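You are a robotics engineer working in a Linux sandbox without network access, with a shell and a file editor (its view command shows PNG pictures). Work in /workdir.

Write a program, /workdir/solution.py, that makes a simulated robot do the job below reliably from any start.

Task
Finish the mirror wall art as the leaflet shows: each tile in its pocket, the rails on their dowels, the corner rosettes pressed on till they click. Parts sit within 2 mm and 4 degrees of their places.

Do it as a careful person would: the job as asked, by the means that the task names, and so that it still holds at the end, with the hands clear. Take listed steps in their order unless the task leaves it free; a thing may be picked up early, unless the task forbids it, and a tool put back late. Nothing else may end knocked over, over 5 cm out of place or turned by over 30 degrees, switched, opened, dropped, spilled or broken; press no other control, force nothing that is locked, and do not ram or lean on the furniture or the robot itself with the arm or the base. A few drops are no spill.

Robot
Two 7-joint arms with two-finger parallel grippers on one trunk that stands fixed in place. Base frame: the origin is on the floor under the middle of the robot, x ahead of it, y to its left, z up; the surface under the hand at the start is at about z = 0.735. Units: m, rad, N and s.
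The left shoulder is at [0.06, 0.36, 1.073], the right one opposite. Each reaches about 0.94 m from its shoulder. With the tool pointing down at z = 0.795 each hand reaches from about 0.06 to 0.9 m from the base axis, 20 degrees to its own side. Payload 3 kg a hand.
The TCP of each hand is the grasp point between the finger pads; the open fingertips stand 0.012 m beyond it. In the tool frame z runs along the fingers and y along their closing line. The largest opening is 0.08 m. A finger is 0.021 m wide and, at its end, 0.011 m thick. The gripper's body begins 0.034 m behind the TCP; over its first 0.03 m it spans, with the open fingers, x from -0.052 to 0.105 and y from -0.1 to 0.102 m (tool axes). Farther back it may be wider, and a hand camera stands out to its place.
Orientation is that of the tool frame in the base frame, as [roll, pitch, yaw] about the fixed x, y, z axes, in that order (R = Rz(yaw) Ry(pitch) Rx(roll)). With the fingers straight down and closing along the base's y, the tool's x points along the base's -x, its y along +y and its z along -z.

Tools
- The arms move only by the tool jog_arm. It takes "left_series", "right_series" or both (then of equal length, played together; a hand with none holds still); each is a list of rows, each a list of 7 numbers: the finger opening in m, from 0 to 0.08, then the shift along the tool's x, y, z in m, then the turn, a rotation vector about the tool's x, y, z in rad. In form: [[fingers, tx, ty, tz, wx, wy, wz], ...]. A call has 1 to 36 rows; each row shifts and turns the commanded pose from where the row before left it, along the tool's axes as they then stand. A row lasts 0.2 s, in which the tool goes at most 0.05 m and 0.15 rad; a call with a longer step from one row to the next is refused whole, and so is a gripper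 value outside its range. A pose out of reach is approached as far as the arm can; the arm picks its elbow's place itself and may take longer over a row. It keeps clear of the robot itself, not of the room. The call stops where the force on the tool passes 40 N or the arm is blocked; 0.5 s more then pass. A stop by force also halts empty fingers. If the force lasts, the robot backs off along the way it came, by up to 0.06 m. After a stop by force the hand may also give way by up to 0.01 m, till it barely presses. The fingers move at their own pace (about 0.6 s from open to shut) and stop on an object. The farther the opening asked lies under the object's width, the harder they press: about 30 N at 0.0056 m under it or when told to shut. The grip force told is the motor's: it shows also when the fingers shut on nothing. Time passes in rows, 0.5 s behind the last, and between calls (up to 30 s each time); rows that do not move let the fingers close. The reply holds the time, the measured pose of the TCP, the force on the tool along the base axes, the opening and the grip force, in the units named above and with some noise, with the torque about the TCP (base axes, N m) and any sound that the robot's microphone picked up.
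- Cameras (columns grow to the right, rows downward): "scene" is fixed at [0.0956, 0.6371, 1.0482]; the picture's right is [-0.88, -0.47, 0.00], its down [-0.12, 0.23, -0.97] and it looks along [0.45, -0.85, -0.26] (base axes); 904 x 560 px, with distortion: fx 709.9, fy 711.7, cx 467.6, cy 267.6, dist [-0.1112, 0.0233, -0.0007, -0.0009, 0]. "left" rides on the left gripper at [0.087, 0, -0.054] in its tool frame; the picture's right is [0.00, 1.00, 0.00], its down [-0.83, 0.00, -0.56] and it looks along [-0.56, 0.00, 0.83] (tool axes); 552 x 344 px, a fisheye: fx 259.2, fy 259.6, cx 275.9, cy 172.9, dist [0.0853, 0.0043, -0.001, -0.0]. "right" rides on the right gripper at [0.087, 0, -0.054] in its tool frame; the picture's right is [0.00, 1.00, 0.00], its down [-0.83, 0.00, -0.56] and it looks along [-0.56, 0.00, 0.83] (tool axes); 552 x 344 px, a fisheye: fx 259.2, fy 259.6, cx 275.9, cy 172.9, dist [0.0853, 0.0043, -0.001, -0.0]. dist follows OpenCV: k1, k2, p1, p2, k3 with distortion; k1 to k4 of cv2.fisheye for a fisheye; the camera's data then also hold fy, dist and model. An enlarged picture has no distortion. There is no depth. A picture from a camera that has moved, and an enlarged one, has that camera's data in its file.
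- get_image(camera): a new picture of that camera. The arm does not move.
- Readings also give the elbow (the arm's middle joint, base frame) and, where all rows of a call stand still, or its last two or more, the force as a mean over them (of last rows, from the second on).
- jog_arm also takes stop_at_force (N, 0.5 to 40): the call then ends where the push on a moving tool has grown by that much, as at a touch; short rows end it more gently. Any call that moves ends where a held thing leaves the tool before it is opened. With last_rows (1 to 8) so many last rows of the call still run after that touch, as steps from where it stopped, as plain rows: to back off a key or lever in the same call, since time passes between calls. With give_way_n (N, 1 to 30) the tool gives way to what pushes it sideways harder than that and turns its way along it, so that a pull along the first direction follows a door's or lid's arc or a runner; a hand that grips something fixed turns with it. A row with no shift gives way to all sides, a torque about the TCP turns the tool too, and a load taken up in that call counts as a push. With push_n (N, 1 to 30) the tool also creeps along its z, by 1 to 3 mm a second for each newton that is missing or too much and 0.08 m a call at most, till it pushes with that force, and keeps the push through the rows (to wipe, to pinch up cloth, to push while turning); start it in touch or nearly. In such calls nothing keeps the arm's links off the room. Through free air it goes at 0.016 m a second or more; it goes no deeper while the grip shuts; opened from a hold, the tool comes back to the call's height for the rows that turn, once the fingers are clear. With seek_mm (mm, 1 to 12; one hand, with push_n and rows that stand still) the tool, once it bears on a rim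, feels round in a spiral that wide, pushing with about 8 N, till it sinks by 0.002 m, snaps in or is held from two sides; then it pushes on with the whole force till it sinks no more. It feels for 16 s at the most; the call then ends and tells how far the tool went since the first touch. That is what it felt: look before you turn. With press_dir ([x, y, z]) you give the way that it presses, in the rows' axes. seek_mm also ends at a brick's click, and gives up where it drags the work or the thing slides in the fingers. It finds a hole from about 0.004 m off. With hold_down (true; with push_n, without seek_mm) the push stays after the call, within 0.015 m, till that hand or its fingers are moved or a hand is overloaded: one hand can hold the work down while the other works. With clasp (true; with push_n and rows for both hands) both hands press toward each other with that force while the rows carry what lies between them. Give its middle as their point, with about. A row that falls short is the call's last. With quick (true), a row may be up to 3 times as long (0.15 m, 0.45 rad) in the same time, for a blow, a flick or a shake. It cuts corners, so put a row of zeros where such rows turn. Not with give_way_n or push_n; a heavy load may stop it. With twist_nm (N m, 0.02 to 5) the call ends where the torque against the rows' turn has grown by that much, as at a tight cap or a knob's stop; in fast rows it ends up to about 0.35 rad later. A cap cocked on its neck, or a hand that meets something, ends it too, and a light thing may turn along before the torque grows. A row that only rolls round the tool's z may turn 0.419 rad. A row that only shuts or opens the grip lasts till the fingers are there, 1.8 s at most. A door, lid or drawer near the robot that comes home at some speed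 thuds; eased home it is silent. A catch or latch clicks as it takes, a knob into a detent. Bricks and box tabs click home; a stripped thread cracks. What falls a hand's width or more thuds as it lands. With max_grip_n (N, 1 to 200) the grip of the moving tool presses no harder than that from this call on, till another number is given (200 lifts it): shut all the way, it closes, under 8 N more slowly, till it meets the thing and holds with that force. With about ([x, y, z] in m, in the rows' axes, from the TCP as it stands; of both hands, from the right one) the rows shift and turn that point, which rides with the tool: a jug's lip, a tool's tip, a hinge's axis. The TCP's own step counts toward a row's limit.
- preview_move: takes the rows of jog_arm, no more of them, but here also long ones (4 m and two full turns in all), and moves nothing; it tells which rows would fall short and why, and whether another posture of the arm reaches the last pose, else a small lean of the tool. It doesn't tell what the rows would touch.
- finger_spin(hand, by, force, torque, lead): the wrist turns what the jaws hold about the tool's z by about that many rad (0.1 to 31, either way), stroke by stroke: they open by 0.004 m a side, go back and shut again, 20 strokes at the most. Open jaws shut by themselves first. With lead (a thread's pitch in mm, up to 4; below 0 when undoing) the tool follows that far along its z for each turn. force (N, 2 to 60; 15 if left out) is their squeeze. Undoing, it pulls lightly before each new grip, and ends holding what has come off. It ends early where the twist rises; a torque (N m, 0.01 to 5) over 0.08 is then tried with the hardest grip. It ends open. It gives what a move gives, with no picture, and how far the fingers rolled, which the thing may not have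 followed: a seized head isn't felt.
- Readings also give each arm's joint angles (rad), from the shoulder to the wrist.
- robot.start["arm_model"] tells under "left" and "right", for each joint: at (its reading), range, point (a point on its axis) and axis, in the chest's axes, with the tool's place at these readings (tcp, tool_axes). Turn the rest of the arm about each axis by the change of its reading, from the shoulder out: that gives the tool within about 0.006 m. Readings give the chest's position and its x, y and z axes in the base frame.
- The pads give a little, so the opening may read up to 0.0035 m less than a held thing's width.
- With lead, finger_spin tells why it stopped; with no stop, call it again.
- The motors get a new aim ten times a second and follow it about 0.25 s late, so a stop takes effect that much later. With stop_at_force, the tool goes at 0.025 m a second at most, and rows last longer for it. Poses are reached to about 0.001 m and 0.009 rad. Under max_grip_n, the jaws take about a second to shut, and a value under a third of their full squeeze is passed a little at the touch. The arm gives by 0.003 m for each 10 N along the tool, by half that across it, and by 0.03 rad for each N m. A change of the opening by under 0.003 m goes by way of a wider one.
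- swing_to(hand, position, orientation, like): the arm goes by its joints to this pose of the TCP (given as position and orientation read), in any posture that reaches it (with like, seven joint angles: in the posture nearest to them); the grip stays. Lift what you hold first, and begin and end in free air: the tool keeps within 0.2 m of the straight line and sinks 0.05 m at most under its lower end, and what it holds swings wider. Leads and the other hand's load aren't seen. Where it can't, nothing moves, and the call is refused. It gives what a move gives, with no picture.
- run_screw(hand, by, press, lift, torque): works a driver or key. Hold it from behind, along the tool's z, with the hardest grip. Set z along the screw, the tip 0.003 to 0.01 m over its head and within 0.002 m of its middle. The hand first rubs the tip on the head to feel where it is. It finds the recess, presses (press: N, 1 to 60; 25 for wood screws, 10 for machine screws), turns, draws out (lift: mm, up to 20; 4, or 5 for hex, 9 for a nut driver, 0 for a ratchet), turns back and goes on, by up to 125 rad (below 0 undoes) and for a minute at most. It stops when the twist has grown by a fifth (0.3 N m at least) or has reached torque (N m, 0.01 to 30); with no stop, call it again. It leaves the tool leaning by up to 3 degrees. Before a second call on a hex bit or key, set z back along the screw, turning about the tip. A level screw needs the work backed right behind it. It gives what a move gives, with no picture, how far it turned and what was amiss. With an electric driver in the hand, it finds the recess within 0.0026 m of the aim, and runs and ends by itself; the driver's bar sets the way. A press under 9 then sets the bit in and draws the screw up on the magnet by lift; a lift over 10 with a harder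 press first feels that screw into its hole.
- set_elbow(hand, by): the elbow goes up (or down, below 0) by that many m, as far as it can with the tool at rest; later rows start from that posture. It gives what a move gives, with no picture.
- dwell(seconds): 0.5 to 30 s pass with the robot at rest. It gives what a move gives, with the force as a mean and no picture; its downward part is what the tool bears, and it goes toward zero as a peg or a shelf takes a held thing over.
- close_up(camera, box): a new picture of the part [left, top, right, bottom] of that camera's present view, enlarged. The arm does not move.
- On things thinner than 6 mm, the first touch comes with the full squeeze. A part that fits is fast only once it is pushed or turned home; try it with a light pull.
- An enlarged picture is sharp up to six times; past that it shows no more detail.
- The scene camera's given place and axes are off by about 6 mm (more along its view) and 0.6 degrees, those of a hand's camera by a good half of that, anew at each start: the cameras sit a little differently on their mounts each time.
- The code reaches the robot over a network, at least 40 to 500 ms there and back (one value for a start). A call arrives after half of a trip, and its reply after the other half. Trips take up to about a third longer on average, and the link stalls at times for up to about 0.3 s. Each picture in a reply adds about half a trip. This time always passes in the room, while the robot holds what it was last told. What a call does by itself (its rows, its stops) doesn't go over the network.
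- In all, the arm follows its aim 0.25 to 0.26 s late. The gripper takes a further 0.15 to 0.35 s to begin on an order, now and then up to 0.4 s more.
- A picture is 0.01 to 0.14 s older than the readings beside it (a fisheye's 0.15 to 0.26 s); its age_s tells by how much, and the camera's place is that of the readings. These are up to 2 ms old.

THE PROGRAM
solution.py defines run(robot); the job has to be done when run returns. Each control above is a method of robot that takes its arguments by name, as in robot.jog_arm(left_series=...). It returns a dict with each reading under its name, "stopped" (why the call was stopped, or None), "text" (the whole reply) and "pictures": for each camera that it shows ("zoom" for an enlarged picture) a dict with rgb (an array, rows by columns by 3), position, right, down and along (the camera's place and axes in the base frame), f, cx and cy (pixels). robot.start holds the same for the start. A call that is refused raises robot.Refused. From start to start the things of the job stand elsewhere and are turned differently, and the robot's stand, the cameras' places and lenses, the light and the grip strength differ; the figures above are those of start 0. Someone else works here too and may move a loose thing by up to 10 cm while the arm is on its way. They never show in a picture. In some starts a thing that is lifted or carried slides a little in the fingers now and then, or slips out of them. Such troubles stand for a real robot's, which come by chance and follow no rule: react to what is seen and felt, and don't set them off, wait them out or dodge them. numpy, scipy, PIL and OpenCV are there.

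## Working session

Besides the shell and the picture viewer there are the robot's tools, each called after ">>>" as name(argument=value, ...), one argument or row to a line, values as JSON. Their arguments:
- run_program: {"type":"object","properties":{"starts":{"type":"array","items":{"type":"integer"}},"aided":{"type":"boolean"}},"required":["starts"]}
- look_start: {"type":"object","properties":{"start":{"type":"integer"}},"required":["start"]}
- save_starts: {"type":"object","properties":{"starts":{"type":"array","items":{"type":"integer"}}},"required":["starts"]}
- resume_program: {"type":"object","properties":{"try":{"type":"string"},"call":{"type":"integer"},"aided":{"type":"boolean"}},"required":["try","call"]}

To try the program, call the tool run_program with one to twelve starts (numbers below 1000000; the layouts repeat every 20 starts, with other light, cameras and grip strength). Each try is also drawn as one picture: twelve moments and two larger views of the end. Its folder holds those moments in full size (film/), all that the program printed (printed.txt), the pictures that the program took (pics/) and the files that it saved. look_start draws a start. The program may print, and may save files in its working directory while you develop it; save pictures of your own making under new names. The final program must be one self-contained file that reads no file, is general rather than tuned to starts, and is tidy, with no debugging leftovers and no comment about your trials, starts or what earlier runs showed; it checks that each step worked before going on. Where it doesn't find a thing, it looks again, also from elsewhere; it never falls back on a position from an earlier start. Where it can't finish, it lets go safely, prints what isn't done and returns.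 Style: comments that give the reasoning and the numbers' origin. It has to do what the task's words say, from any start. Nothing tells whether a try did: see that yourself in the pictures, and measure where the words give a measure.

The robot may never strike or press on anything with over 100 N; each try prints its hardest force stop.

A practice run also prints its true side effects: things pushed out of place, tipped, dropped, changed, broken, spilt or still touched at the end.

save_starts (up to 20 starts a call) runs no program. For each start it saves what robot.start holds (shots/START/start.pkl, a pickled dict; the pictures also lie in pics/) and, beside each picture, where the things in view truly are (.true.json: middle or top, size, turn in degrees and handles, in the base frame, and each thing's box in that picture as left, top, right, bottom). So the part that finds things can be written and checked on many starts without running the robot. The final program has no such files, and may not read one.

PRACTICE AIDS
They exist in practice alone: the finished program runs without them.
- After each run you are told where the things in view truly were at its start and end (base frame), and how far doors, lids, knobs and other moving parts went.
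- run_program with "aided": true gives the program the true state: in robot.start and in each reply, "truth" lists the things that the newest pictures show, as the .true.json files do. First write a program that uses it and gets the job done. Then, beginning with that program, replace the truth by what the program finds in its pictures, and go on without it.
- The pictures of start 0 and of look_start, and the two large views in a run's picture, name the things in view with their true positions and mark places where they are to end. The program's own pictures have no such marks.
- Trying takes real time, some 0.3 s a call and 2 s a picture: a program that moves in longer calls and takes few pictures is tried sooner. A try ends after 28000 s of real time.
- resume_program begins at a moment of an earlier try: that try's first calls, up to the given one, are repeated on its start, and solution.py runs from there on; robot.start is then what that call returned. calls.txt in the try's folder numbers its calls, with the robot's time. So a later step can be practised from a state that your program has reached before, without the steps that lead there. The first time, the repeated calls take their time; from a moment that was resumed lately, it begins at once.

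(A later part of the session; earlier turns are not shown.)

```bash
cd /workdir; cat src/f_plan.py
```

```text
# ---------------------------------------------------------------- planning

HOVER = 0.03                                       # the last look before a grasp is from this far above it
# Fingertips above a part's foot: as low as the panel's face and the rails allow when the part is seated.
TIPS = {"tile": 6.8 * MM, "rail": 13.6 * MM, "rosette": 24 * MM}
# The grips (yaw, place along it, lean) from which a fallen part is stood up. A rail is taken off its middle, to leave
# room for the other hand. A rosette has to be turned by 1.36 rad, and the hand can lean from -0.55 to 0.8 rad.
TURNING = {"rail": [(0, -60, 0), (np.pi, 60, 0)], "rosette": [(0, 5, 0.8), (np.pi, 5, -0.55)]}
SLIDING = 0.55                                     # friction of the parts on the table, felt while dragging one


def tips_down(yaw, bearing, lean):
    """A leaning tool whose shut fingers have the middle of their lowest edge at the origin."""
    tool = hand_pose((0, 0, 0), yaw, toward(bearing, lean))
    tips = carry(tool, np.vstack([pad.corners for pad in finger_solids(0)[:2]]))
    return shifted(tool, -tips[tips[:, 2] < tips[:, 2].min() + 0.1 * MM].mean(0))


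@functools.lru_cache
def grips(shape, ferrying=False, aloft=False):
    """The tool's poses in a part's frame, each with a cost. The fingers close across the parallel sides.

    For reach the hand may lean, best with the camera's side raised. A part that is only moved on the
    table may be taken lower down and at more of a slant.
    """
    yaws = np.arange(0, 2 * np.pi, np.pi if shape.period else np.pi / 8)
    alongs = {"tile": (5,), "rail": (12, 24, 45, 65) if ferrying else (12, 24), "rosette": ()}[shape.kind]
    leans = np.arange(-4, 7) / 8 if ferrying else (0, 0.25) if shape.kind == "tile" else (0, 0.25, 0.5)
    choices, found = itertools.product(yaws, [0, *alongs, *-np.array(alongs)], leans), []
    tips = 3 * MM if ferrying and not aloft and shape.kind != "rosette" else TIPS[shape.kind]
    if shape.upright is not shape:
        choices, tips = choices if ferrying else TURNING[shape.kind], 7 * MM
    for yaw, along, lean in choices:
        tool = hand_pose((along * MM, 0, 0), yaw, toward(yaw + np.pi, lean))
        tool = shifted(tool, UP * (tips - carry(tool, finger_solids(0)[0].corners)[:, 2].min()))
        if clearance([solid.at(tool) for solid in HAND], [shape.hull], 3 * MM) >= 3 * MM:
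            found.append((3 * abs(along) * MM / shape.radius + (3 if shape.kind == "tile" else 1) * abs(lean), tool))
    return found


class Bench:
    """What is known of the table, and the ways to move in it. Nothing in here moves the robot."""

    def __init__(self, arms):
        self.arms = arms
        self.pillars = [column(arm.shoulder + ring(circle(0.08, 8), 0), 0, arm.shoulder[2] + 0.07) for arm in arms]
        self.room = self.panel = None
        self.things, self.filled = [], []
        self.setbacks = 0                          # since a part last went in

    def empty(self):
        return [seat for seat in SEATS if seat not in self.filled]

    def fixtures(self):
        return [self.room.wall] + self.room.leaflets + self.pillars

    def loose(self, but=None):
        return [thing.solid for thing in self.things if thing is not but]

    def built(self):
        """The panel and the parts on it."""
        return ([solid.at(self.panel) for solid in PANEL.solids] +
                [seat.shape.hull.at(self.panel @ seat.pose) for seat in self.filled])

    def obstacles(self, but=None):
        return self.fixtures() + self.loose(but) + self.built() + [self.room.slab]

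    def margin(self, solids, obstacles):
        """The room to spare, up to 4 mm. The arm is good to 1.5 mm; wall and leaflets are known to 3 mm."""
        return min(clearance(solids, self.fixtures(), 8.5 * MM) - 3 * MM, clearance(solids, obstacles, 5.5 * MM)) - 1.5 * MM

    def route(self, arm, start, goal, thing=None, held=None):
        """Up, across and down, or None if there is no room. The hand turns on the way, or else at a place
        where it can: at either end, in the open, or drawn back from between the leaflets."""
        body, obstacles = HAND + finger_solids(OPEN) + ([thing.shape.hull.at(held)] if thing else []), self.obstacles(thing)

        def room(poses):
            return min(clearance([solid.at(pose) for solid in body], obstacles, 0.012) for pose in poses)

        ends = first, last = [shifted(pose, UP * max(0.0, CRUISE - min(solid.at(pose).box[0][2] for solid in body)))
                              for pose in (start, goal)]
        height, strain = max(first[2, 3], last[2, 3]), max(0.1, *map(arm.strain, ends))
        places = [last[:3, 3], first[:3, 3], (first + last)[:3, 3] / 2, (0.42, -0.2, height + 0.03)]
        places += [end[:3, 3] - 0.2 * heading(bearing) for end in ends if end[0, 3] > 0.5 for bearing in (0, 0.35, -0.35)]
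        best, chosen, most = -np.inf, None, room(ends)
        for stops in [[]] + [[frame((*place[:2], max(height, place[2])), end[:3, :3]) for end in ends] for place in places]:
            poses = arm.along([first, *stops, last])
            spare = room(poses)
            score = spare - 0.016 * np.clip(max(map(arm.strain, poses)) - strain, 0, 0.5)
            if spare > min(4 * MM, most - 1 * MM) and score > best + 1 * MM:
                best, chosen = score, [first, *stops, last, goal]
            if best >= most:
                break
        return chosen

    def retreat(self, arm, pose):
        """The way from a pose back to the stage, where the arm can change its posture."""
        return self.route(arm, pose, arm.stage(pose))

    def leeway(self, arm, way, postures=None):
        """The room that the arm's links have to spare on a way: from its present posture, or from each of others."""
        if postures is None:
            return self.leeway(arm, [arm.pose, *way], arm.joints[None])[0]
        return arm.linkage.play(postures, arm.along(way), self.obstacles(arm.load))

    def vantages(self, arm, target, radius, yaw=None):
        """Poses from which the camera has a thing of this size in sight, the nearest and steepest first."""
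        yaw, obstacles = arm.bearing(target) if yaw is None else yaw, self.obstacles()
        for farther, (by, pitch) in itertools.product((0, 0.06, 0.14), (
                (0, 0.3), (0.6, 0.1), (-0.6, 0.1), (0, 0.0), (1.3, 0.1), (-1.3, 0.1), (0, 0.65), (0, -0.25),
                (2.2, 0.0), (0, 1.0), (1.0, 1.0))):
            pose = camera_pose(target, 0.15 + radius + farther, yaw + by, pitch)
            if arm.strain(pose) < 0.1 and clearance(hand_solids(pose, OPEN), obstacles, 0.015) >= 0.015:
                yield pose

    def picks(self, arm, thing, pose, ferrying=False):
        """The ways to take a thing that stands at a pose, as (cost, grip, opening), the best first."""
        found, obstacles = [], self.obstacles(thing)
        for cost, grip in grips(thing.shape, ferrying, thing.aloft):
            strain = arm.strain(pose @ grip)
            for spare in (12 * MM, 6 * MM, 4 * MM) if strain < 1 else ():
                opening = thing.shape.width + spare
                margin = self.margin(hand_solids(pose @ grip, opening), obstacles)
                if margin > 0:
                    found.append((cost + strain - (margin + spare / 3) / (4 * MM), grip, opening))
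                    break
        return sorted(found, key=lambda item: item[0])

    def onto_seats(self, arm, thing, pose):
        """The ways from a pose straight to an empty seat, as (cost, grip, opening, goal, seat), the best first."""
        shape, ways, obstacles = thing.shape, [], self.loose(thing) + [self.room.slab]
        seats = [seat for seat in self.empty() if seat.shape is shape]
        for (cost, grip, opening), seat, yaw in itertools.product(
                self.picks(arm, thing, pose), seats, np.arange(0, 6.28, shape.period or np.pi / 4)):
            goal = self.panel @ seat.pose @ flat(0, 0, yaw, 0)
            strain, turning = arm.strain(goal @ grip), abs(arm.wrist_yaw(goal @ grip) - arm.wrist_yaw(pose @ grip))
            if strain < 1:
                ways.append((cost + strain + 0.1 * turning, grip, opening, goal, seat))
        found = []
        for cost, grip, opening, goal, seat in sorted(ways, key=lambda item: item[0]):
            margin = self.margin(hand_solids(goal @ grip, shape.width + 5 * MM), obstacles)
            if margin > 0:
                found.append((cost - margin / (4 * MM), grip, opening, goal, seat))
            if len(found) >= 12:
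                break
        return sorted(found, key=lambda item: item[0])

    def on_table(self, thing, pose):
        """Whether the thing would stand well within the table's edges and off everything else."""
        hull = thing.shape.hull.at(pose)
        return (self.room.has(self.room.inland, carry(pose, 0.7 * thing.shape.corners)).all() and
                clearance([hull], self.fixtures() + self.loose(thing) + self.built(), 0.012) >= 0.012)

    def handy(self, thing, pose):
        """Whether from there one of the arms takes the thing to a seat, or stands it up, with ease."""
        def strains(arm):
            if thing.fallen:
                return (arm.strain(pose @ grip) for _, grip, _ in self.picks(arm, thing, pose))
            return (max(arm.strain(pose @ grip), arm.strain(goal @ grip))
                    for _, grip, _, goal, _ in self.onto_seats(arm, thing, pose))

        return self.on_table(thing, pose) and any(strain < 0.3 for arm in self.arms for strain in strains(arm))

    def onto_table(self, arm, thing, picks, shape):
        """The ways to stand a thing on the table as one of its shapes, the nearest first; they have no seat.

        Unless the thing is turned over on the way, the place has to be a handy one.
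        """
        obstacles, turned = self.obstacles(thing), shape.fall @ inverse(thing.shape.fall)
        spots = [thing.pose[:2, 3], *itertools.product(np.arange(0.26, 0.68, 0.04), np.arange(-0.5, 0.25, 0.04))]
        yaws = yaw_of(thing.pose) + np.array([0, 1, -1, 2, -2, 3, -3, 4]) * np.pi / 4
        for spot, yaw in itertools.product(sorted(spots, key=lambda spot: apart(spot, thing.spot)), yaws) if picks else ():
            goal = flat(*spot, yaw) @ turned
            if not self.on_table(thing, goal):
                continue
            ways = [(cost, grip, opening, goal, None) for cost, grip, opening in picks if arm.strain(goal @ grip) < 0.3
                    and self.margin(hand_solids(goal @ grip, opening), obstacles) > 0]
            if ways and (shape is not thing.shape or self.handy(thing, goal)):
                yield ways[0]

    def passes(self, giver, taker, thing):
        """The ways to turn a fallen rail by a quarter about its length, as (the giver's way, the taker's way).

        One hand can't, for its lower finger would end under the rail. So two meet in the air before the
        chest, the rail level between them, each leaning by half the turn and with its camera outward.
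        """
        shape = thing.sort if abs(thing.shape.fall[2, 2]) < 0.5 else thing.sort.fallen[0]
        turned = thing.shape.fall @ inverse(shape.fall)
        for cost, grip, opening in self.picks(giver, thing, thing.pose):
            other = turned @ flat(0, 0, np.pi, 0) @ grip
            onward = next(self.onto_table(taker, thing, [(cost, other, 0.035)], shape), None)
            for x in np.roll((0.5, 0.46, 0.53), self.setbacks) if onward else ():
                meeting = flat(x, 0.02, -np.sign(grip[0, 3]) * giver.mirror * np.pi / 2, 0.9)
                meeting = meeting @ frame(axes=turn(-turn_of(turned) / 2))
                if self.route(taker, meeting @ other, onward[3] @ other, thing, inverse(other)):
                    yield (cost, grip, opening, meeting, None), onward

    def touches(self, arm, thing, way, lean):
        """The ways to set the fingertips' lowest edge to a thing for a pull, as (tool, opening).

        For a pull square to a long side, open fingers hook behind that side. Otherwise shut fingers press
        on the top, behind its middle, since the table's friction tips the thing forward.
        Leaning by over 0.8 rad the fingers slide on a rail's top, so they then bear on the bevel behind it.
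        """
        shape, opening = thing.shape, 0.0
        top, share = carry(thing.pose, UP * shape.height), np.sin(way - yaw_of(thing.pose))
        back = yaw_of(thing.pose) - np.sign(share) * np.pi / 2
        tools = [tips_down(yaw, back, lean) for yaw in (back, back + np.pi)]
        if shape.period and abs(share) > 0.99:
            spots = [top + heading(back) * (shape.width / 2 + by) - UP * 7 * MM for by in (3 * MM, 0.5 * MM) if lean < 1]
            opening = 0.03 if shape.kind == "rail" else 8 * MM
        elif shape.kind == "rail":
            behind = SLIDING * shape.height * abs(share) - 4.5 * MM        # the force's line stays well within the foot
            edge = top + heading(back) * behind if lean < 0.8 else top + heading(back) * 7.5 * MM - UP * 1.5 * MM
            spots = [edge + thing.pose[:3, 0] * along for along in (0, 0.04, -0.04, 0.065, -0.065)]
        else:
            spots = [top - heading(way) * (4 * MM if shape.kind == "tile" else 7 * MM)]
            tools = [tips_down(yaw, yaw + quarter * np.pi / 2, lean)
                     for quarter in (2, 0, 1, 3) for yaw in arm.bearing(top) + np.arange(24) * np.pi / 12]
        tools = [shifted(tool, spot) for spot in spots for tool in tools]
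        return [(tool, opening) for tool in tools if self.can_pull(arm, thing, tool, opening)]

    def can_pull(self, arm, thing, tool, opening):
        """A pull is a last resort, so the hand may pass 2.5 mm from the wall and 5 mm from loose things,
        and the fingers 1 mm nearer still."""
        solids = [solid.at(tool) for solid in HAND + finger_solids(opening, -1 * MM)]
        return (arm.strain(tool) < 1 and self.margin(solids, self.obstacles(thing)) > -2 * MM and
                clearance(solids, self.loose(thing) + self.built(), 5 * MM) >= 5 * MM)

    def drags(self, arm, thing):
        """Ways to pull a thing toward the open, as (tool, opening, shift).

        First come those to a handy place, then those to where it can be grasped, then any that gains ground
        or gets it off something that it lies against.
        Pressing fingers may slide, so a hook counts threefold, and each new try begins with another lean.
        """
        shape, pose, obstacles = thing.shape, thing.pose, self.fixtures() + self.loose(thing) + self.built()
        inward = (0.45, -0.15, TABLE) - pose[:3, 3]
        pulls = itertools.product(np.arange(16) * 22.5 - 180, (0.1, 0.075, 0.05, 0.03))
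        leans = 0.2, 0.45, 0.1, 0.3, 0.6, 0.7
        if shape.kind == "rail":
            inward, leans = pose[:3, 1] * (pose[:3, 1] @ inward), (0.3, 0.5, 0.7, 0.85, 0.95, 1.05)
            # Pressing fingers slide off the narrow top when they have gone about 20 mm across.
            pulls = [(side * angle, length) for side in (1, -1) for angle, length in (
                (90, 0.1), (90, 0.075), (90, 0.05), (90, 0.03), (35, 0.04), (145, 0.04), (15, 0.075), (165, 0.075))]
        pulls = [(yaw_of(pose) + np.radians(angle), length, 3 if abs(angle) == 90 else 1) for angle, length in pulls]
        pulls.sort(key=lambda pull: -pull[2] * pull[1] * heading(pull[0]) @ inward)
        touches = functools.cache(functools.partial(self.touches, arm, thing))

        def steps(way, length):
            return np.outer(np.arange(length, 0.005, -0.01), heading(way))

        def gap(*shifts):
            return clearance([shape.hull.at(shifted(pose, shift)) for shift in shifts], obstacles, 0.02)

        @functools.cache
        def rank(way, length):
            end = shifted(pose, length * heading(way))
            if gap(*steps(way, length)) < min(4 * MM, gap(0) + 1 * MM):
                return None
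            if self.handy(thing, end):
                return 0
            gains = heading(way) @ inward > 0 or gap(length * heading(way)) > gap(0) + 0.01
            if not gains or end[0, 3] < self.room.front + 0.025:
                return None
            return 1 if any(self.picks(hand, thing, end, True) for hand in self.arms) else 2

        for best, (way, length, _), lean in itertools.product(range(3), pulls, np.roll(leans, -self.setbacks)):
            for tool, opening in touches(way, lean) if rank(way, length) == best else ():
                if all(self.can_pull(arm, thing, shifted(tool, step), opening) for step in steps(way, length)):
                    yield tool, opening, length * heading(way)
                    break
```

```bash
cd /workdir; sed -n 1,290p src/g_job.py
```

```text
# ---------------------------------------------------------------- the job

AMPLE = 0.025                                      # room for the links that covers the errors of the arm's model
ROOMY = 0.016                                      # more room than a twisted or a folded arm counts as having
PANEL_FOUND = 0.58                                 # the panel matches by 0.65 to 0.95, a wrong pose by 0.55 at most


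def around(pose, half_x, half_y, z=0.0):
    """The corners of a patch to take a picture of."""
    return carry(pose, ring(rectangle(half_x, half_y), z))


class Job(Bench):
    """Each part is set by the hand that does it more easily; the other is parked meanwhile."""

    def __init__(self, robot):
        super().__init__([Arm(robot, "right"), Arm(robot, "left")])
        self.working, self.surveys = self.arms[1], 0
        self.worked_at = []                        # only near these places can a part have fallen over
        self.open_seat = None                      # a seat that has been worked on but not yet been checked

    # ---- getting about

    def in_turn(self):
        return sorted(self.arms, key=lambda arm: arm is not self.working)

    def turn_to(self, arm):
        if arm is not self.working:
            self.park(self.working)
            self.working = arm

    def park(self, arm):
        """On its own side, and higher than the other arm's wrist comes."""
        place = (0.42, -0.4 * arm.mirror, 1.3)
        self.travel(arm, hand_pose(place, 0))
        if np.linalg.norm(arm.position - place) > 0.1:
            raise Trouble(f"the {arm.side} arm does not get out of the way")

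    def prepare(self, arm, goal, onward=(), need=0.0):
        """Gets the empty arm into a posture that leads to a goal and onward with the leeway needed, if there is one.

        The arm lets its elbow drift as it moves, and the wall may be only 0.23 m beside the shoulder.
        """
        way, stage, posture = self.route(arm, arm.pose, goal), arm.stage(goal), None
        leeway = self.leeway(arm, [*way, *onward]) if way else -1.0
        way = leeway < (AMPLE if onward else need) and self.route(arm, stage, goal)
        if way:
            postures = arm.postures(stage)
            leeways = self.leeway(arm, [stage, *way, *onward], postures).clip(None, 2 * AMPLE)
            if leeways.max() > (leeway + 3 * MM if leeway > need else need):
                leeway, posture = leeways.max(), postures[leeways.argmax()]
        if leeway > need:
            self.turn_to(arm)
        if posture is not None:
            self.follow(arm, arm.stage(arm.pose))
            arm.swing(stage, posture)
        return leeway > need

    def follow(self, arm, goal, rest=2):
        """Goes the route to a goal. If a link would come too near to something, the elbow is raised when the hand is up."""
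        way = self.route(arm, arm.pose, goal, arm.load, arm.held)
        if not way:
            raise Trouble(f"the {arm.side} hand finds no way")
        if self.leeway(arm, way) < -5 * MM:
            arm.move(way[0])
            arm.raise_elbow()
        arm.move(*way, rest=rest)

    def travel(self, arm, goal, rest=2):
        self.turn_to(arm)
        if self.room is None:                      # nothing is known yet, but the hands start high above it all
            return arm.move(goal, rest=rest)
        if not arm.load and not self.prepare(arm, goal):
            raise Trouble(f"the {arm.side} arm finds no way")
        self.worked_at += [goal[:3, 3]] * int(goal[2, 3] < CRUISE + 0.01)
        self.follow(arm, goal, rest)

    def can_do(self, arm, goal, onward, need):
        """Makes the arm ready to go to a goal and onward, if it can do that and also get away again."""
        back = onward is not None and self.retreat(arm, [goal, *onward][-1])
        return bool(back and self.prepare(arm, goal, onward + back, need) and
                    arm.can_follow(self.route(arm, arm.pose, goal) + onward + back[:1]))

    def look_at(self, pose, radius, skip, yaw=None):
        """A picture of the patch round a pose, if a hand gets there; with skip, from another place than before."""
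        for need, arm in itertools.product((ROOMY, 0.0), self.in_turn()):
            poses = list(itertools.islice(self.vantages(arm, pose[:3, 3], radius, yaw), skip + 4))
            for vantage in poses[skip:] + poses[:skip]:
                if self.can_do(arm, vantage, [], need):
                    arm.grip = OPEN
                    self.travel(arm, vantage, rest=3)
                    return arm.look(carry(pose, ring(circle(radius, 8), 0.01)))
        return None

    def look_at_panel(self, pose, radius, skip, yaw):
        view = self.look_at(pose, radius, skip, yaw)
        if view is None:
            raise Trouble("there is no place to look at the panel from")
        return view

    # ---- finding things

    def survey(self):
        """Looks over the whole table from six places, a little others each time, and finds all that is on it."""
        arm, views = self.arms[0], []
        arm.grip, off = OPEN, 0.015 * (heading(0.8 + 2.4 * self.surveys) - heading(0.8))      # never farther out
        self.surveys += 1
        for x, pitch, ys in ((0.52, 0.1, (-0.41, -0.16, 0.14)), (0.38, 0.38, (0.14, -0.16, -0.41))):
            for y in ys:
                pose = hand_pose((0, 0, 0), 0, toward(np.pi, pitch))
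                self.travel(arm, shifted(pose, off + (x, y, 1.16) - carry(pose, MOUNT[:3, 3])), rest=3)
                views.append(arm.look())
        self.room = Room(views)
        known, self.panel = self.panel, self.room.panel_guess()
        self.room.find_leaflets(self.panel)
        self.find_panel([self.panel, self.panel @ flat(0, 0, np.pi, 0)] + ([] if known is None else [known]))
        if arm.mount is MOUNT:
            self.calibrate(arm)
            for view in views:
                view.mount = arm.mount
            self.room = Room(views)
        self.room.find_leaflets(self.panel)
        if self.arms[1].mount is MOUNT:
            self.calibrate(self.arms[1])
        if self.open_seat:
            self.check()
        self.things = find_things(views, self.room, panel_with(self.filled), self.panel, self.wanted())

    def dropped(self):
        return [shape for shape in self.wanted() if any(shape in arm.dropped for arm in self.arms)]

    def wanted(self):
        return list(dict.fromkeys(seat.shape for seat in self.empty()))

    def find_panel(self, guesses):
        """Its outline is the same when turned by a half; only the pockets tell which way round it lies."""
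        for skip in range(3):
            view = self.look_at_panel(self.panel, 0.17, skip, 0.0)
            spread = sliding(0.01, 0.05, 0.01, 0.02) if view.mount is MOUNT else sliding(0.01, 0.05)
            pose, match = max((fit_pose(view, panel_with(self.filled), guess, spread, sliding(0.015, 0.04, 1.6 * spread[2]))
                               for guess in guesses), key=lambda fit: fit[1])
            if match > PANEL_FOUND:
                self.panel = flat(*pose[:2, 3], yaw_of(pose))
                return
        raise Trouble("the panel is not found")

    def calibrate(self, arm):
        """Finds how the camera really sits on a hand, from four views of the panel at several yaws and pitches.

        The first arm's views also fix the panel's pose; the second then needs less variety.
        """
        target, sightings, known = self.panel[:3, 3] + UP * 0.02, [], arm is not self.arms[0]
        for by, pitch, distance in ((1.2, 0.1, 0.26), (-0.3, 0.1, 0.22), (0, 0.55, 0.3), (-1.5, 0.45, 0.26),
                                    (-0.7, 0.0, 0.3), (0.6, 0.0, 0.3), (0, 0.25, 0.26), (0, -0.15, 0.28)):
            vantage = camera_pose(target, distance, arm.bearing(target) + by * arm.mirror, pitch)
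            if len(sightings) < 4 and arm.strain(vantage) < 0.5 and self.can_do(arm, vantage, [], 0.0):
                self.travel(arm, vantage, rest=4)
                view = arm.look(around(self.panel, 0.135, 0.1, 0.02))
                pose, match = fit_pose(view, PANEL, self.panel, sliding(0.01, 0.05, 0.01, 0.02), sliding(0.015, 0.03, 0.016))
                sightings += [(view, pose)] * (match > PANEL_FOUND)
        mount, panel, error = calibrate(sightings, self.panel, known)
        if len(sightings) < 3 - known or error > 1.0:              # good views agree within 0.45 pixels
            raise Trouble(f"the {arm.side} camera's views of the panel do not agree")
        arm.mount, self.panel = mount, panel

    def track_panel(self, view, covers=()):
        """The panel is light and slides under a part that is led in, so each picture of it corrects its pose.

        Shadows beside the tiles can mimic a shift of 3 mm, so a large one has to fit clearly better.
        """
        model, covers = panel_with(self.filled), view.fingers() + list(covers)
        pose, match = fit_pose(view, model, self.panel, sliding(0.5 * MM, 0.003), (), covers)
        slid, better = fit_pose(view, model, self.panel, sliding(2 * MM, 0.01), sliding(4 * MM, 0.015), covers)
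        if better > match + 0.08:
            pose, match = slid, better
        # From so near, few of its edges are in sight, and those in shadow. Each survey that has found it in place adds trust.
        if match < PANEL_FOUND - 0.12 - 0.015 * self.setbacks:
            raise Trouble("the panel has moved")
        self.panel = pose

    def inspect(self, thing):
        """Settles by a close look what a thing is and where it stands."""
        shapes = [shape for shape in self.wanted() if (shape.kind == "rail") == thing.is_rail]
        shapes = [thing.sort] if thing.doubt > 0.01 else shapes    # a wide search also meets other parts
        near = any(apart(place, thing.spot) < 0.15 for place in self.worked_at)
        shapes += [fallen for shape in shapes if near or shape in self.dropped() for fallen in shape.fallen]
        spot = thing.pose[:3, 3] if thing.match > GOOD else np.array([*thing.spot[:2], TABLE])
        view = self.look_at(frame(spot), (0.14 if thing.is_rail else 0.06) + thing.doubt / 2, thing.looks)
        if view is None:
            guesses = []
        elif thing.is_rail:                        # a rail beside it would fit just as well
            beside = [other.solid for other in self.things if other.match > GOOD + 0.1 and other.solid.gap(thing.solid) > 2 * MM]
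            view.heeded[covered_by(view, beside, 3)] = 0
            guesses = identify(view, shapes, spot, 0.028 + thing.doubt, yaw_of(thing.pose), 0.12 + 6 * thing.doubt)
        else:
            guesses = identify(view, shapes, spot, 0.014 + thing.doubt)
        thing.looks += 1
        if guesses and guesses[0][0] > GOOD:
            thing.guesses, (thing.match, thing.shape, pose) = guesses, guesses[0]
            thing.stands_at(pose)
            thing.settled = len(guesses) < 2 or thing.match > guesses[1][0] + 0.05 or thing.looks > 2
        elif thing.looks > 1 and thing.match > GOOD + 0.1:
            raise Trouble(f"the {thing.shape.name} has been moved")
        elif thing.looks > 1:
            thing.guesses, thing.shape, thing.settled = [], None, True

    def candidates(self, seats):
        """The things that belong in these seats, one by one. Rails lie in a row toward the wall and go from its open end."""
        needed, left = [seat.shape for seat in seats], list(self.things)
        rails = needed[0].kind == "rail"

        def promise(thing):
            if thing.settled or thing.is_rail != rails:
                return thing.match * (thing.sort in needed)
            # Glare may have hidden a thing's shape, but nothing that lies among our parts is left out.
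            guesses = [match - 2 * (thing.match - match) for match, shape, _ in thing.guesses if shape.upright in needed]
            return max([match for match in guesses if match > GOOD - 0.1] + [0.01 / apart(thing.spot, self.panel[:3, 3])])

        while needed and any(map(promise, left)):
            thing = max(filter(promise, left), key=lambda thing: min(promise(thing), GOOD) + 0.01 * (thing.spot[1] if rails else promise(thing)))
            if thing.settled:
                left.remove(thing)
                needed.remove(thing.sort)
                yield thing
            else:
                self.inspect(thing)

    # ---- handling

    def rehearse(self, thing, ways, need):
        """The first of the best few ways that its arm can really follow; that arm is made ready for it."""
        for arm, (_, grip, opening, goal, seat) in itertools.islice(ways, 16):
            pick = thing.pose @ grip
            if self.can_do(arm, pick, self.route(arm, pick, goal @ grip, thing, inverse(grip)), need):
                return arm, grip, opening, goal, seat
        return None

    def take(self, arm, thing, grip, opening):
        shape, arm.grip = thing.shape, opening
        self.travel(arm, shifted(thing.pose @ grip, UP * HOVER), rest=3)
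        view = arm.look(around(thing.pose, min(shape.radius, 0.07) + 0.015, 0.045, 0.01))
        # From here a rail's ends are out of sight, so the close look's value along it stands.
        free = np.array([shape.kind != "rail", 1, thing.aloft, 0, 0, bool(shape.period) / shape.radius])
        pose, match = fit_pose(view, shape, thing.pose, 2 * MM * free + sliding(0, 0, 0, 0.03 * thing.aloft), 4 * MM * free)
        if match < GOOD - 0.1:                     # in the hand's shadow a black tile matches by 0.5, an empty place by 0.3
            raise Trouble(f"the {shape.name} has been moved")
        thing.stands_at(pose)
        arm.move(shifted(pose @ grip, UP * (HOVER - 8 * MM)))
        arm.settle(shifted(pose @ grip, UP * (HOVER - 8 * MM)))
        self.grasp(arm, thing, pose, grip)

    def grasp(self, arm, thing, pose, grip):
        """From right before it, takes hold of a thing that is at a pose."""
        name, width = thing.shape.name, np.ptp(thing.shape.corners @ grip[:3, 1])
        if arm.jog(arm.rows([pose @ grip], 3 * MM), stop_at_force=6):
            raise Trouble(f"something is in the way of the fingers at the {name}")
        arm.settle(pose @ grip)
        arm.fingers(0)
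        if abs(arm.opening - width + 1.5 * MM) > 2.5 * MM:         # the pads give about 1.5 mm
            raise Trouble(f"the fingers have missed the {name}")
        # The fingers centre the part between them and square it; along them it stays where it stood.
        arm.load, arm.held, arm.span = thing, inverse(grip), arm.opening
        arm.held[[0, 2], 3] = (inverse(arm.pose) @ pose)[[0, 2], 3]

    def look_in_hand(self, arm, touched=False):
        """A picture past the held part; corrects the part's pose if it has slid between the pads.

        One picture tells a slide along the fingers poorly from a slide across them, so the height
        is freed only if the part has clearly moved, and stays as it is if a touch has given it.
        """
        shape, view = arm.load.shape, arm.look()
        square = flat(0, 0, 0 if shape.period else yaw_and_lean(inverse(arm.held))[0], 0)      # x along the pads
        pose, along = view.tool @ arm.held @ square, shape.kind != "rail"                      # its ends are hardly in sight
        fit, match = fit_pose(view, shape, pose, [2 * MM * along, 0.2 * MM, 0, 0, 0, 0.003], [3 * MM * along, 0, 0, 0, 0, 0])
        if touched or apart(fit[:3, 3], pose[:3, 3]) > 0.8 * MM or match < 0.7:
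            free = np.array([along, 0, not touched, 0, 15, 0])
            slid, better = fit_pose(view, shape, pose, 3 * MM * free + [0, 0.2 * MM, 0.5 * MM, 0, 0, 0.003], 8 * MM * free)
            fit = slid if better > match + 0.03 else fit
        arm.held = inverse(view.tool) @ fit @ inverse(square)
        return view

    def let_go(self, arm):
        """Opens by 2 mm a side, which is what the next row of tiles leaves, and rises."""
        arm.load = None
        arm.fingers(arm.opening + 5.5 * MM)
        arm.move(shifted(arm.pose, UP * HOVER), step=0.015, rest=1)

    def set_down(self, arm, goal):
```

```bash
cd /workdir; sed -n 291,548p src/g_job.py
```

```text
        """Stands the held thing on the table."""
        self.travel(arm, shifted(goal @ inverse(arm.held), UP * 0.02))
        arm.lower(0.026, 4, 3 * MM)
        arm.load.moved_to(goal, 5 * MM)
        self.let_go(arm)

    def drag(self, arm, thing, tool, opening, shift):
        arm.grip = opening
        self.travel(arm, shifted(tool, UP * 0.015))
        arm.settle(shifted(tool, UP * 0.015))
        if opening:
            arm.lower(0.015, 3)
            arm.jog(arm.rows([shifted(arm.pose, shift)], 4 * MM), stop_at_force=12)
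            arm.move(shifted(arm.pose, -0.05 * shift), step=4 * MM, rest=1)       # off the rail, not to lift its edge
        elif arm.lower(0.02, 2) and abs(arm.position[2] - tool[2, 3]) < 4 * MM:
            # The arm's steps make the push waver by 3 N, so it takes about 10 N to keep a steady hold.
            start, down = arm.pose, [float(value) for value in -arm.pose[2, :3]]
            arm.jog(arm.rows([start] * 4 + [shifted(start, shift)], np.linalg.norm(shift) / 25), push_n=10, press_dir=down)
        else:
            raise Trouble(f"the fingers have missed the {thing.shape.name}")
        share = 0.9 if opening else 0.5            # pressing fingers may slide by any part of the stroke
        thing.moved_to(shifted(thing.pose, share * shift), (1 - share) * np.linalg.norm(shift))
        arm.move(shifted(arm.pose, UP * (tool[2, 3] + 0.02 - arm.position[2])), step=5 * MM)

    def pull(self, thing, need):
        for arm in self.in_turn():
            for tool, opening, shift in itertools.islice(self.drags(arm, thing), 40):
                if self.can_do(arm, tool, [shifted(tool, shift)], need):
                    self.drag(arm, thing, tool, opening, shift)
                    return True
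        return False

    def ferry(self, thing, need, upright=False):
        """Carries a thing to another place on the table, and stands it up on the way if asked."""
        for arm in self.in_turn():
            picks = self.picks(arm, thing, thing.pose, not upright)[:4]
            ways = self.onto_table(arm, thing, picks, thing.sort if upright else thing.shape)
            way = self.rehearse(thing, zip(itertools.repeat(arm), ways), need)
            if way:
                self.take(arm, thing, *way[1:3])
                self.set_down(arm, way[3])
                return True
        return False

    def pass_over(self, thing, need):
        """Turns a fallen rail by passing it from hand to hand."""
        for giver, taker in itertools.permutations(self.in_turn()):
            for way, (_, grip, opening, goal, _) in self.passes(giver, taker, thing):
                if self.rehearse(thing, [(giver, way)], need):
                    self.take(giver, thing, *way[1:3])
                    self.travel(giver, way[3] @ inverse(giver.held))
                    self.take_over(giver, taker, grip, opening, goal)
                    self.set_down(taker, goal)
                    return True
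        return False

    def take_over(self, giver, taker, grip, opening, goal):
        """The second hand takes what the first holds out. However that goes, the hand that is left empty clears off."""
        thing, pose, back = giver.load, giver.pose @ giver.held, frame((0, 0, -0.04))
        self.working, taker.grip, tool = taker, opening, pose @ grip
        try:
            onward = self.route(taker, tool, goal @ grip, thing, inverse(grip))
            if not (onward and self.prepare(taker, tool @ back, onward) and taker.can_follow([tool @ back, tool])):
                raise Trouble(f"the {taker.side} hand does not reach the other")
            self.travel(taker, tool @ back)
            self.grasp(taker, thing, pose, grip)
            thing.stands_at(goal)                  # this hand could not lay it back where it came from
        finally:
            empty, full = (giver, taker) if taker.load else (taker, giver)
            self.working, empty.load = empty, None
            empty.fingers(opening + 5 * MM)
            empty.move(empty.pose @ back, step=0.02)
            self.turn_to(full)

    def bring_near(self, thing, need):
        """Stands up, carries or drags a thing that can't go straight to its seat; returns whether it could."""
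        stood = thing.fallen and (self.pass_over(thing, need) if thing.is_rail else self.ferry(thing, need, True))
        return stood or self.ferry(thing, need) or self.pull(thing, need)

    def clear_panel(self, sort):
        """A part that has slipped may have landed on the panel, where the survey is blind; it is carried back to the table.

        Streaks in the panel's face can pass for a rail, so it is sought there only if the table is short of one.
        """
        pose, seats = self.panel, [seat for seat in self.empty() if seat.shape is sort]
        if sum(clearance([thing.solid], self.built(), 0) > -3 * MM for thing in self.candidates(seats)) == len(seats):
            return
        sure = 0.75 if sort.kind == "rail" else 0.68               # from near, a part matches by 0.78 to 0.98, a streak by 0.62
        for wide, radius, swing, least in ((0.18 + sort.radius / 2, 0.2, np.pi, GOOD), (sort.radius + 0.04, 0.025, 0.2, sure)):
            view = self.look_at_panel(frame(pose[:3, 3]), wide, (self.surveys + 1) % 3, None)
            guesses = find_aloft(view, self.room, self.panel, self.filled, self.things, sort, pose, radius, swing)
            if not guesses or guesses[0][0] < least:
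                return
            pose = guesses[0][2]
        thing = Thing(guesses)
        self.things = [other for other in self.things if other.solid.gap(thing.solid) > 0] + [thing]
        if not (self.ferry(thing, ROOMY) or self.ferry(thing, 0.0)):
            raise Trouble(f"a {sort.name} lies on the panel, out of reach")

    def insert(self, arm, seat, goal):
        """Leads the held part into its seat and lets go. Its bevel takes up 2 mm; where that is not
        enough, the touch gives its true height, and a new picture then gives its place."""
        shape, rests = seat.shape, RESTS[seat.shape.kind]
        place, arm.clicked = inverse(self.panel) @ goal, False
        self.travel(arm, shifted(goal @ inverse(arm.held), UP * (CRUISE - 0.01 - goal[2, 3])), rest=3)
        view = self.look_in_hand(arm)
        self.track_panel(view, [shape.hull.at(view.tool @ arm.held)])
        self.open_seat = seat
        # The last tries are beside the seat, in mm; a long part's place is least sure along its length.
        beside = [(2, 0), (-2, 0), (0, 1.5), (0, -1.5), (4, 0), (-4, 0), (6.5, 0), (-6.5, 0)] if shape.period else circle(1.3, 8)
        for x, y in [(0, 0)] * 3 + list(beside):
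            goal = self.panel @ place
            above = goal @ flat(x * MM, y * MM, 0, rests[-1] + 2.5 * MM) @ inverse(arm.held)
            if not arm.jog(arm.rows([above], 5 * MM), stop_at_force=6):
                arm.settle(above)
            elif arm.position[2] > above[2, 3] + 5 * MM:
                raise Trouble(f"something lies on the seat of the {shape.name}")
            if self.push_home(arm, seat, goal):
                return
            # It has come to rest above its seat, sunk in by about half its bevel.
            pose = arm.pose @ arm.held
            error = min(goal[2, 3] + np.array(rests) - 0.8 * MM - pose[2, 3], key=abs)
            arm.held = inverse(arm.pose) @ shifted(pose, UP * error)
            arm.move(shifted(arm.pose, UP * 8 * MM), step=4 * MM, rest=3)
            view = self.look_in_hand(arm, touched=True)
            self.track_panel(view, [shape.hull.at(view.tool @ arm.held)])
        raise Trouble(f"the {shape.name} does not go in")

    def push_home(self, arm, seat, goal):
        """Lowers the held part with a light hand; returns whether it went in."""
        entry = RESTS[seat.shape.kind][0]

        def left():
            return (arm.pose @ arm.held)[2, 3] - goal[2, 3]

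        # A bevel that leads the part aside may stop the first, lightest push.
        for force in (4, 7):
            if left() > 1.2 * MM:
                arm.lower(left() + (0.5 * MM if seat.shape.kind != "rosette" else 0), force)
        if seat.shape.kind == "tile" and 1.8 * MM < left() < 0.7 * entry:         # it is past the rim, but rubs
            arm.lower(left() + 2 * MM, 12)
        if seat.shape.kind == "rosette":           # a firmer push leads it onto the stud; it clicks 1 mm above its seat
            for force, below in ((14, entry), (20, entry / 2), (30, entry / 2)):
                if left() < below and not arm.clicked:
                    arm.lower(left() + force * 0.3 * MM, force)
            return arm.clicked or left() < 2 * MM
        return left() < 0.45 * entry

    def sits(self, view, seat):
        """Whether the picture shows the part in its seat. One that rides high looks shifted by nearly as much."""
        shape, pose = seat.shape, self.panel @ seat.pose
        covers = view.fingers() + [solid.at(self.panel) for solid in panel_with(set(self.filled) - {seat}).solids]
        swing = bool(shape.period) / shape.radius
        fit, match = fit_pose(view, shape, pose, sliding(2 * MM, 2 * MM * swing), sliding(4 * MM, 3 * MM * swing), covers)
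        return match > GOOD and np.linalg.norm(carry(fit, shape.corners) - carry(pose, shape.corners), axis=1).max() < 1.7 * MM

    def check(self, felt=False, clicked=False):
        """Looks at the seat last worked on; returns whether its part is in it.

        Unless a tile was felt to go in, the look is from its long side, where riding high shows best.
        """
        seat, shape = self.open_seat, self.open_seat.shape
        for skip in range(3):
            pose = self.panel @ seat.pose
            across = shape.kind == "rail" or (shape.kind == "tile" and not felt)
            yaw = wrap(2 * yaw_of(pose) + np.pi) / 2 if across else yaw_and_lean(self.working.pose)[0]
            view = self.look_at_panel(pose, max(0.09, shape.radius + 0.02), skip, yaw)
            self.track_panel(view, [shape.hull.at(pose)])
            if clicked or self.sits(view, seat):
                self.filled.append(seat)
                break
        self.open_seat = None
        return seat in self.filled

    def mount_next(self):
        """Puts one more part of the leaflet's present step in place, or else brings one nearer.

        A cramped arm is used only if moving the part does not help.
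        """
        empty, awkward = self.empty(), []
        for thing in self.candidates([seat for seat in empty if seat.step == empty[0].step]):
            if self.mount(thing, ROOMY if thing.moves < 2 else 0.0):
                return
            awkward.append(thing)
        for act, need in ((self.bring_near, ROOMY), (self.mount, 0.0), (self.bring_near, 0.0)):
            if any(act(thing, need) for thing in awkward):
                return
        raise Trouble(f"no part for step {empty[0].step} is " + ("within reach" if awkward else "found"))

    def mount(self, thing, need):
        """Takes a thing straight to its seat; returns whether an arm has a way for that."""
        ways = [(arm, way) for arm in self.arms for way in self.onto_seats(arm, thing, thing.pose)[:8]]
        way = self.rehearse(thing, sorted(ways, key=lambda item: item[1][0] + 0.4 * (item[0] is not self.working)), need)
        if not way:
            return False
        arm, grip, opening, goal, seat = way
        self.take(arm, thing, grip, opening)
        self.insert(arm, seat, goal)
        left_at, clicked = arm.pose, arm.clicked
        self.let_go(arm)
        self.things.remove(thing)
        if self.check(True, clicked):
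            return True
        # It rides high, or it is not the part it seemed to be: it is taken out just as it was left.
        arm.grip = thing.shape.width + 6 * MM
        self.travel(arm, shifted(left_at, UP * HOVER))
        arm.settle(shifted(left_at, UP * HOVER))
        self.grasp(arm, thing, left_at @ inverse(grip), grip)
        raise Trouble(f"the {seat.shape.name} is not in its seat")

    def free_hands(self):
        """Stands what a hand holds back where it came from, and takes the hand up."""
        arm = next((arm for arm in self.arms if arm.load), self.working)
        if arm.load:
            try:
                self.set_down(arm, arm.load.pose)
            except Trouble:
                if arm.load:                       # there is no way back, so it is put down where the hand is
                    arm.lower(arm.position[2] - TABLE, 4, 3 * MM)
                    self.let_go(arm)
        if arm.position[2] < CRUISE + 0.03:
            arm.grip = max(arm.grip, arm.opening + 5.5 * MM) if arm.opening > 5 * MM else arm.grip
            arm.fingers(arm.grip)
            arm.move(shifted(arm.pose, UP * 0.05), step=0.01)

    def work(self):
        """Follows the leaflet step by step. After any trouble the table is surveyed anew."""
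        known = False
        while self.empty() and self.setbacks < 18:
            try:
                if not known:
                    self.free_hands()
                    self.survey()
                    for sort in self.dropped():
                        self.clear_panel(sort)
                    known = True
                else:
                    done = len(self.filled)
                    self.mount_next()
                    self.setbacks = 0 if len(self.filled) > done else self.setbacks + 1
            except Trouble as trouble:
                print(f"Looking again: {trouble}.")
                known, self.setbacks = False, self.setbacks + 2


def run(robot):
    job = Job(robot)
    try:
        job.work()
    except robot.Refused as refusal:
        print("The robot refused a call:", refusal)
    try:
        job.free_hands()
        job.park(job.working)
    except (Trouble, robot.Refused) as trouble:
        print("While clearing the hands:", trouble)
    missing = [seat.shape.name for seat in job.empty()]
    print("Not done: " + ", ".join(missing) if missing else "The wall art is finished.")
```

```bash
cd /workdir; cat dev/f.sh dev/lg.sh dev/mkd.sh; cat dev/trace.py; cat dev/lib.py; cat dev/xdrop2.py; ls runs | tail -12
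```

```text
#!/bin/bash
# f.sh run start 'sed range' width
grep -v '^[0-9]*s c[0-9]* *\(fit\|state\|lower\|held\|room\|swing\|heard\|inspect.*<None\|inspect.*<[a-z0-9 ]* -\?0\.[0-3]\)' /workdir/runs/$1_start$2/log.txt | cut -c1-${4:-180} | sed -n "$3"
#!/bin/bash
# short log of the runs with this prefix
for d in /workdir/runs/$1*; do echo == $(basename $d); grep -v "fit \|lower\|state\|mount\|held\| room \|insert\|inspect\|check .* True\|heard snap" $d/log.txt | cut -c1-${2:-170}; done
#!/bin/bash
# development build: program + tracing (+ optional extra file)
cat /workdir/src/[a-y]_*.py /workdir/dev/trace.py ${1:+/workdir/dev/$1.py} > /workdir/solution.py && python3 -c "import ast;ast.parse(open('/workdir/solution.py').read())"

# ======== development tracing (not part of the final program)
import pickle,time
_T=[0.0]; _N=[0]; _C=[0]
def _f(x):
    if isinstance(x,np.ndarray): return (np.r_[x[:3,3]*1e3,np.degrees(yaw_of(x))].round(1).tolist() if x.shape==(4,4) else x.round(3).tolist())
    if isinstance(x,(float,np.floating)): return round(float(x),3)
    if isinstance(x,Thing): return f"<{x.shape and x.shape.name} {x.match:.2f} {x.spot[:2].round(3).tolist()}>"
    if isinstance(x,Seat): return f"seat{SEATS.index(x)}"
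    if isinstance(x,Shape): return x.name
    if isinstance(x,Arm): return x.side
    if isinstance(x,View): return f"v{x.n}"
    if isinstance(x,Model): return 'panel'
    if isinstance(x,(list,tuple)): return [_f(y) for y in x[:7]]
    if isinstance(x,Solid): return 's'
    return x
def log(*a):
    with open('log.txt','a') as f: print(f"{_T[0]:.0f}s c{_C[0]}",*[_f(x) for x in a],file=f)
def six(T): return np.r_[T[:3,3]*1e3,np.degrees(turn_of(T))].round(1).tolist()
_look=Arm.look
def look(self,points=None):
    v=_look(self,points); _N[0]+=1; v.n=_N[0]; _C[0]+=1
    pickle.dump(dict(rgb=cv2.imencode('.png',v.rgb.astype(np.uint8))[1],f=v.f,cx=v.centre[0]+.5,cy=v.centre[1]+.5,tool=v.tool,mount=v.mount,opening=v.opening,held=self.held if self.load else None,panel=_J[0].panel,filled=[SEATS.index(s) for s in _J[0].filled]),open(f'v{v.n}.pkl','wb'))
    return v
Arm.look=look
_read=Arm.read
def read(self,reply):
    _read(self,reply); _T[0]=reply['time']; self.reply=reply
    if reply.get('truth'): _TR[0]=reply['truth']
    if reply is not self.robot.start: _C[0]+=1
    if reply.get('stopped') and 'changed by as much' not in reply['stopped']: log('   STOP',reply['stopped'][:150],self.pose,self.opening)
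    with open('joints.txt','a') as f: print(_C[0],round(_T[0]),self.side,_f(self.pose),reply[self.side+'_joint angles'],reply[self.side+'_elbow'],file=f)
    if reply.get('heard'): log('   heard',reply['heard'])
_TR=[None]
Arm.read=read
_cf=Arm.can_follow
def can_follow(self,goals):
    rob=self.robot; got=[]
    class P:
        Refused=rob.Refused
        def preview_move(s,**k):
            try: r=rob.preview_move(**k)
            except Exception as e: got.append(str(e)); raise
            got.append(r['text']); return r
    self.robot=P()
    try: r=_cf(self,goals)
    finally: self.robot=rob
    _C[0]+=1
    if not r: log('   cannot follow',self.side,goals[-1],got[0][:260].replace('\n',' '))
    return r
Arm.can_follow=can_follow
_lower=Arm.lower
def lower(self,depth,force,step=MM):
    z=self.position[2]; r=_lower(self,depth,force,step); log('    lower',round(depth*1e3,1),force,'->',r,round((z-self.position[2])*1e3,1),self.reply[self.side+'_ft_force']); return r
Arm.lower=lower
_fit=fit_pose; _Q=[0]
def fit_pose(view,model,pose,*a,**k):
    p,m=_fit(view,model,pose,*a,**k)
    if not _Q[0]: log('    fit',view,model,m,six(inverse(pose)@p))
    return p,m
_search=search
def search(*a,**k):
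    _Q[0]+=1
    try: return _search(*a,**k)
    finally: _Q[0]-=1
_J=[None]
def _wrap(name,before=True,after=None):
    old=getattr(Job,name)
    def new(self,*a,**k):
        _J[0]=self
        if before: log(name,*a)
        try: r=old(self,*a,**k)
        except Trouble as t:
            if name in('mount_next','survey','free_hands'): log('TROUBLE',str(t))
            raise
        if after: after(self,r,*a)
        return r
    setattr(Job,name,new)
def _dump(j,r):
    log(' room',j.room.front,j.room.end,len(j.room.leaflets),j.panel,' '.join(_f(t) for t in j.things if t.match>0.4),len(j.things))
    pickle.dump(dict(panel=j.panel,end=j.room.end,inland=np.packbits(j.room.inland),leaflets=[l.corners for l in j.room.leaflets],things=[([(m,s.name,p) for m,s,p in t.guesses],t.solid.corners) for t in j.things]),open(f'survey{j.surveys}.pkl','wb'))
_wrap('survey',after=_dump); _wrap('mount_next',False); _wrap('free_hands',False)
_wrap('inspect',False,lambda j,r,t:log(' inspect',f'v{_N[0]}',t,t.settled,t.pose if t.pose is not None else '',[(round(float(m),2),s.name) for m,s,_ in t.guesses[1:2]]))
_wrap('calibrate',False,lambda j,r,a:log(' mount',a,six(inverse(MOUNT)@a.mount)))
_wrap('take',after=lambda j,r,arm,*a:log('  held',six(arm.held)[:3],'lean',np.linalg.norm(yaw_and_lean(arm.pose)[1]),arm.opening,arm.reply[arm.side+'_grip_force']))
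_wrap('push_home',False,lambda j,r,a,seat,goal:log('  push',r,six(inverse(goal)@a.pose@a.held)))
_wrap('check',False,lambda j,r,*a:log('  check',j.filled[-1:],r))
for _n in ('insert','set_down','drag'): _wrap(_n)

def _state(j):
    def arm(a): return dict(mount=None if a.mount is MOUNT else a.mount,reply={k:v for k,v in a.reply.items() if k!='pictures'},grip=a.grip)
    r=j.room
    return dict(start={k:v for k,v in j.arms[0].robot.start.items()},panel=j.panel,filled=[SEATS.index(s) for s in j.filled],surveys=j.surveys,working=j.working.side,
        left=arm(j.arms[1]),right=arm(j.arms[0]),room={k:(np.packbits(v) if getattr(v,'dtype',0)==bool else v) for k,v in r.__dict__.items() if k not in('wall','slab','leaflets')},
        leaflets=[l.corners for l in r.leaflets],wall=r.wall.corners,
        things=[([(m,s.name,p) for m,s,p in t.guesses],t.solid.corners,t.settled,t.looks,t.match,t.shape and t.shape.name,t.pose) for t in j.things],c=_C[0],n=_N[0])
_mn=Job.mount_next
def _mount_next(self):
    s=_state(self)
    if not os.path.exists('start.pkl'): pickle.dump(s['start'],open('start.pkl','wb'))
    del s['start']; pickle.dump(s,open(f'state{_C[0]}.pkl','wb')); log('state',len(self.filled))
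    return _mn(self)
import os
Job.mount_next=_mount_next
_sw=Arm.swing
def swing(self,stage,posture):
    q=self.joints; _sw(self,stage,posture); log('   swing',np.round(q,1).tolist(),'->',np.round(self.joints,1).tolist(),'off',np.abs(self.joints-posture).max())
Arm.swing=swing
_re=Arm.raise_elbow
def raise_elbow(self):
    q=self.joints; _re(self); log('   RAISE ELBOW',np.round(q,1).tolist(),'->',np.round(self.joints,1).tolist())
Arm.raise_elbow=raise_elbow
_fo=Job.follow
_lw=Job.leeway; _LW=[1]
def leeway(self,arm,way,postures=None):
    r=_lw(self,arm,way,postures); _LW[0]=np.max(r); return r
Job.leeway=leeway
def follow(self,arm,goal,rest=2):
    _fo(self,arm,goal,rest)
    if _LW[0]<0.003: log('   follow leeway',_LW[0],arm.joints.round(1),'miss',np.linalg.norm(arm.position-goal[:3,3])*1e3)
Job.follow=follow

_park=Job.park
def park(self,arm): log('  park',arm); _park(self,arm)
Job.park=park
import glob,os,sys,pickle
_src=''.join(open(f).read() for f in sorted(glob.glob('/workdir/src/[a-y]_*.py')))
open('/workdir/dev/_lib.py','w').write(_src+'\nSHAPES=list(dict.fromkeys(seat.shape for seat in SEATS))\n')
from _lib import *
import sv
from mont import mont
def mk(z,mount=None):
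    cam=frame(z['position'],turn(turn_of(np.c_[z['right'],z['down'],z['along']])))
    return View(z,cam@inverse(MOUNT),MOUNT.copy() if mount is None else mount,0.08)
def draw(view,items,scale=1):
    im=cv2.resize(view.rgb[:,:,::-1].astype(np.uint8),None,fx=scale,fy=scale,interpolation=cv2.INTER_CUBIC)
    for model,pose,*c in items:
        for e in (view.project(carry(pose,view.open_edges(model,pose)))+.5)*scale-.5:
            a,b=e[0]*.7+e[1]*.3,e[0]*.3+e[1]*.7
            cv2.line(im,tuple(np.rint(a*16).astype(int)),tuple(np.rint(b*16).astype(int)),c[0] if c else (0,0,255),1,cv2.LINE_AA,4)
    return im[::-1,::-1].copy()
STARTS=[0,1,3,8,22,24,25,26,27,29,31,32,33,34,35,36]
def ld(path):
    z=pickle.load(open(path,'rb')); z['rgb']=cv2.imdecode(z['rgb'],1); return View(z,z['tool'],z['mount'],z['opening']),z
def six(T): return np.r_[T[:3,3]*1e3,np.degrees(turn_of(T))].round(2)
# dev: drops over the panel while moving, to practise the recovery
_TODO={'tile':[0,0,0,0,1],'rail':[0,1],'rosette':[0,1]}
_ins=Job.insert
def _truth(arm,kind):
    r=arm.robot.get_image(camera='scene')
    return [(t['centre'],t['yaw'],t['tilt']) for t in r.get('truth',[]) if kind in t['name']]
def insert(self,arm,seat,goal):
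    todo=_TODO.get(seat.shape.kind)
    if not todo or not todo.pop(0): return _ins(self,arm,seat,goal)
    thing=arm.load; rng=np.random.default_rng(int(abs(arm.position[0])*1e6))
    way=self.route(arm,arm.pose,goal@inverse(arm.held),thing,arm.held)[:-1]
    poses=arm.along([arm.pose,way[0],*way],.045,.14); margin=rng.uniform(-.05,.01)
    k=next((i for i,p in enumerate(poses) if near_panel(self.panel,(p@arm.held)[:3,3],margin)),len(poses)-1)
    rows=arm.rows([way[0],*way,way[-1],way[-1],way[-1],way[-1]])
    for r in rows[max(k-2,3):]: r[0]=.07
    arm.dropped.add(thing.sort); arm.load=None; arm.grip=.07; arm.jog(rows); arm.move(shifted(arm.pose,UP*.04))
    log('X dropped',thing,k,len(poses),self.panel,_truth(arm,seat.shape.kind))
    raise Trouble('injected drop')
Job.insert=insert
_wrap('clear_panel'); _wrap('take_over'); _wrap('grasp',False,lambda j,r,arm,*a:log('  grasped',arm,arm.opening,arm.reply['left_ft_force'],arm.reply['right_ft_force']))
_fa=find_aloft
def find_aloft(view,*a):
    g=_fa(view,*a); log('  aloft',view,[(round(float(m),2),s.name,six(p)) for m,s,p in g[:2]]); return g
_sv=Job.survey; _BAD=[0,0]
def survey(self):
    if len(self.filled)>_BAD[1]: _BAD[:]=[0,len(self.filled)]
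    _BAD[0]+=1
    if _BAD[0]>4: self.setbacks=99; raise Trouble('dev stop')
    _sv(self)
Job.survey=survey
048_start112
048_start113
048_start114
048_start118
049_start107
049_start108
049_start109
049_start110
049_start115
049_start116
049_start117
049_start119
```

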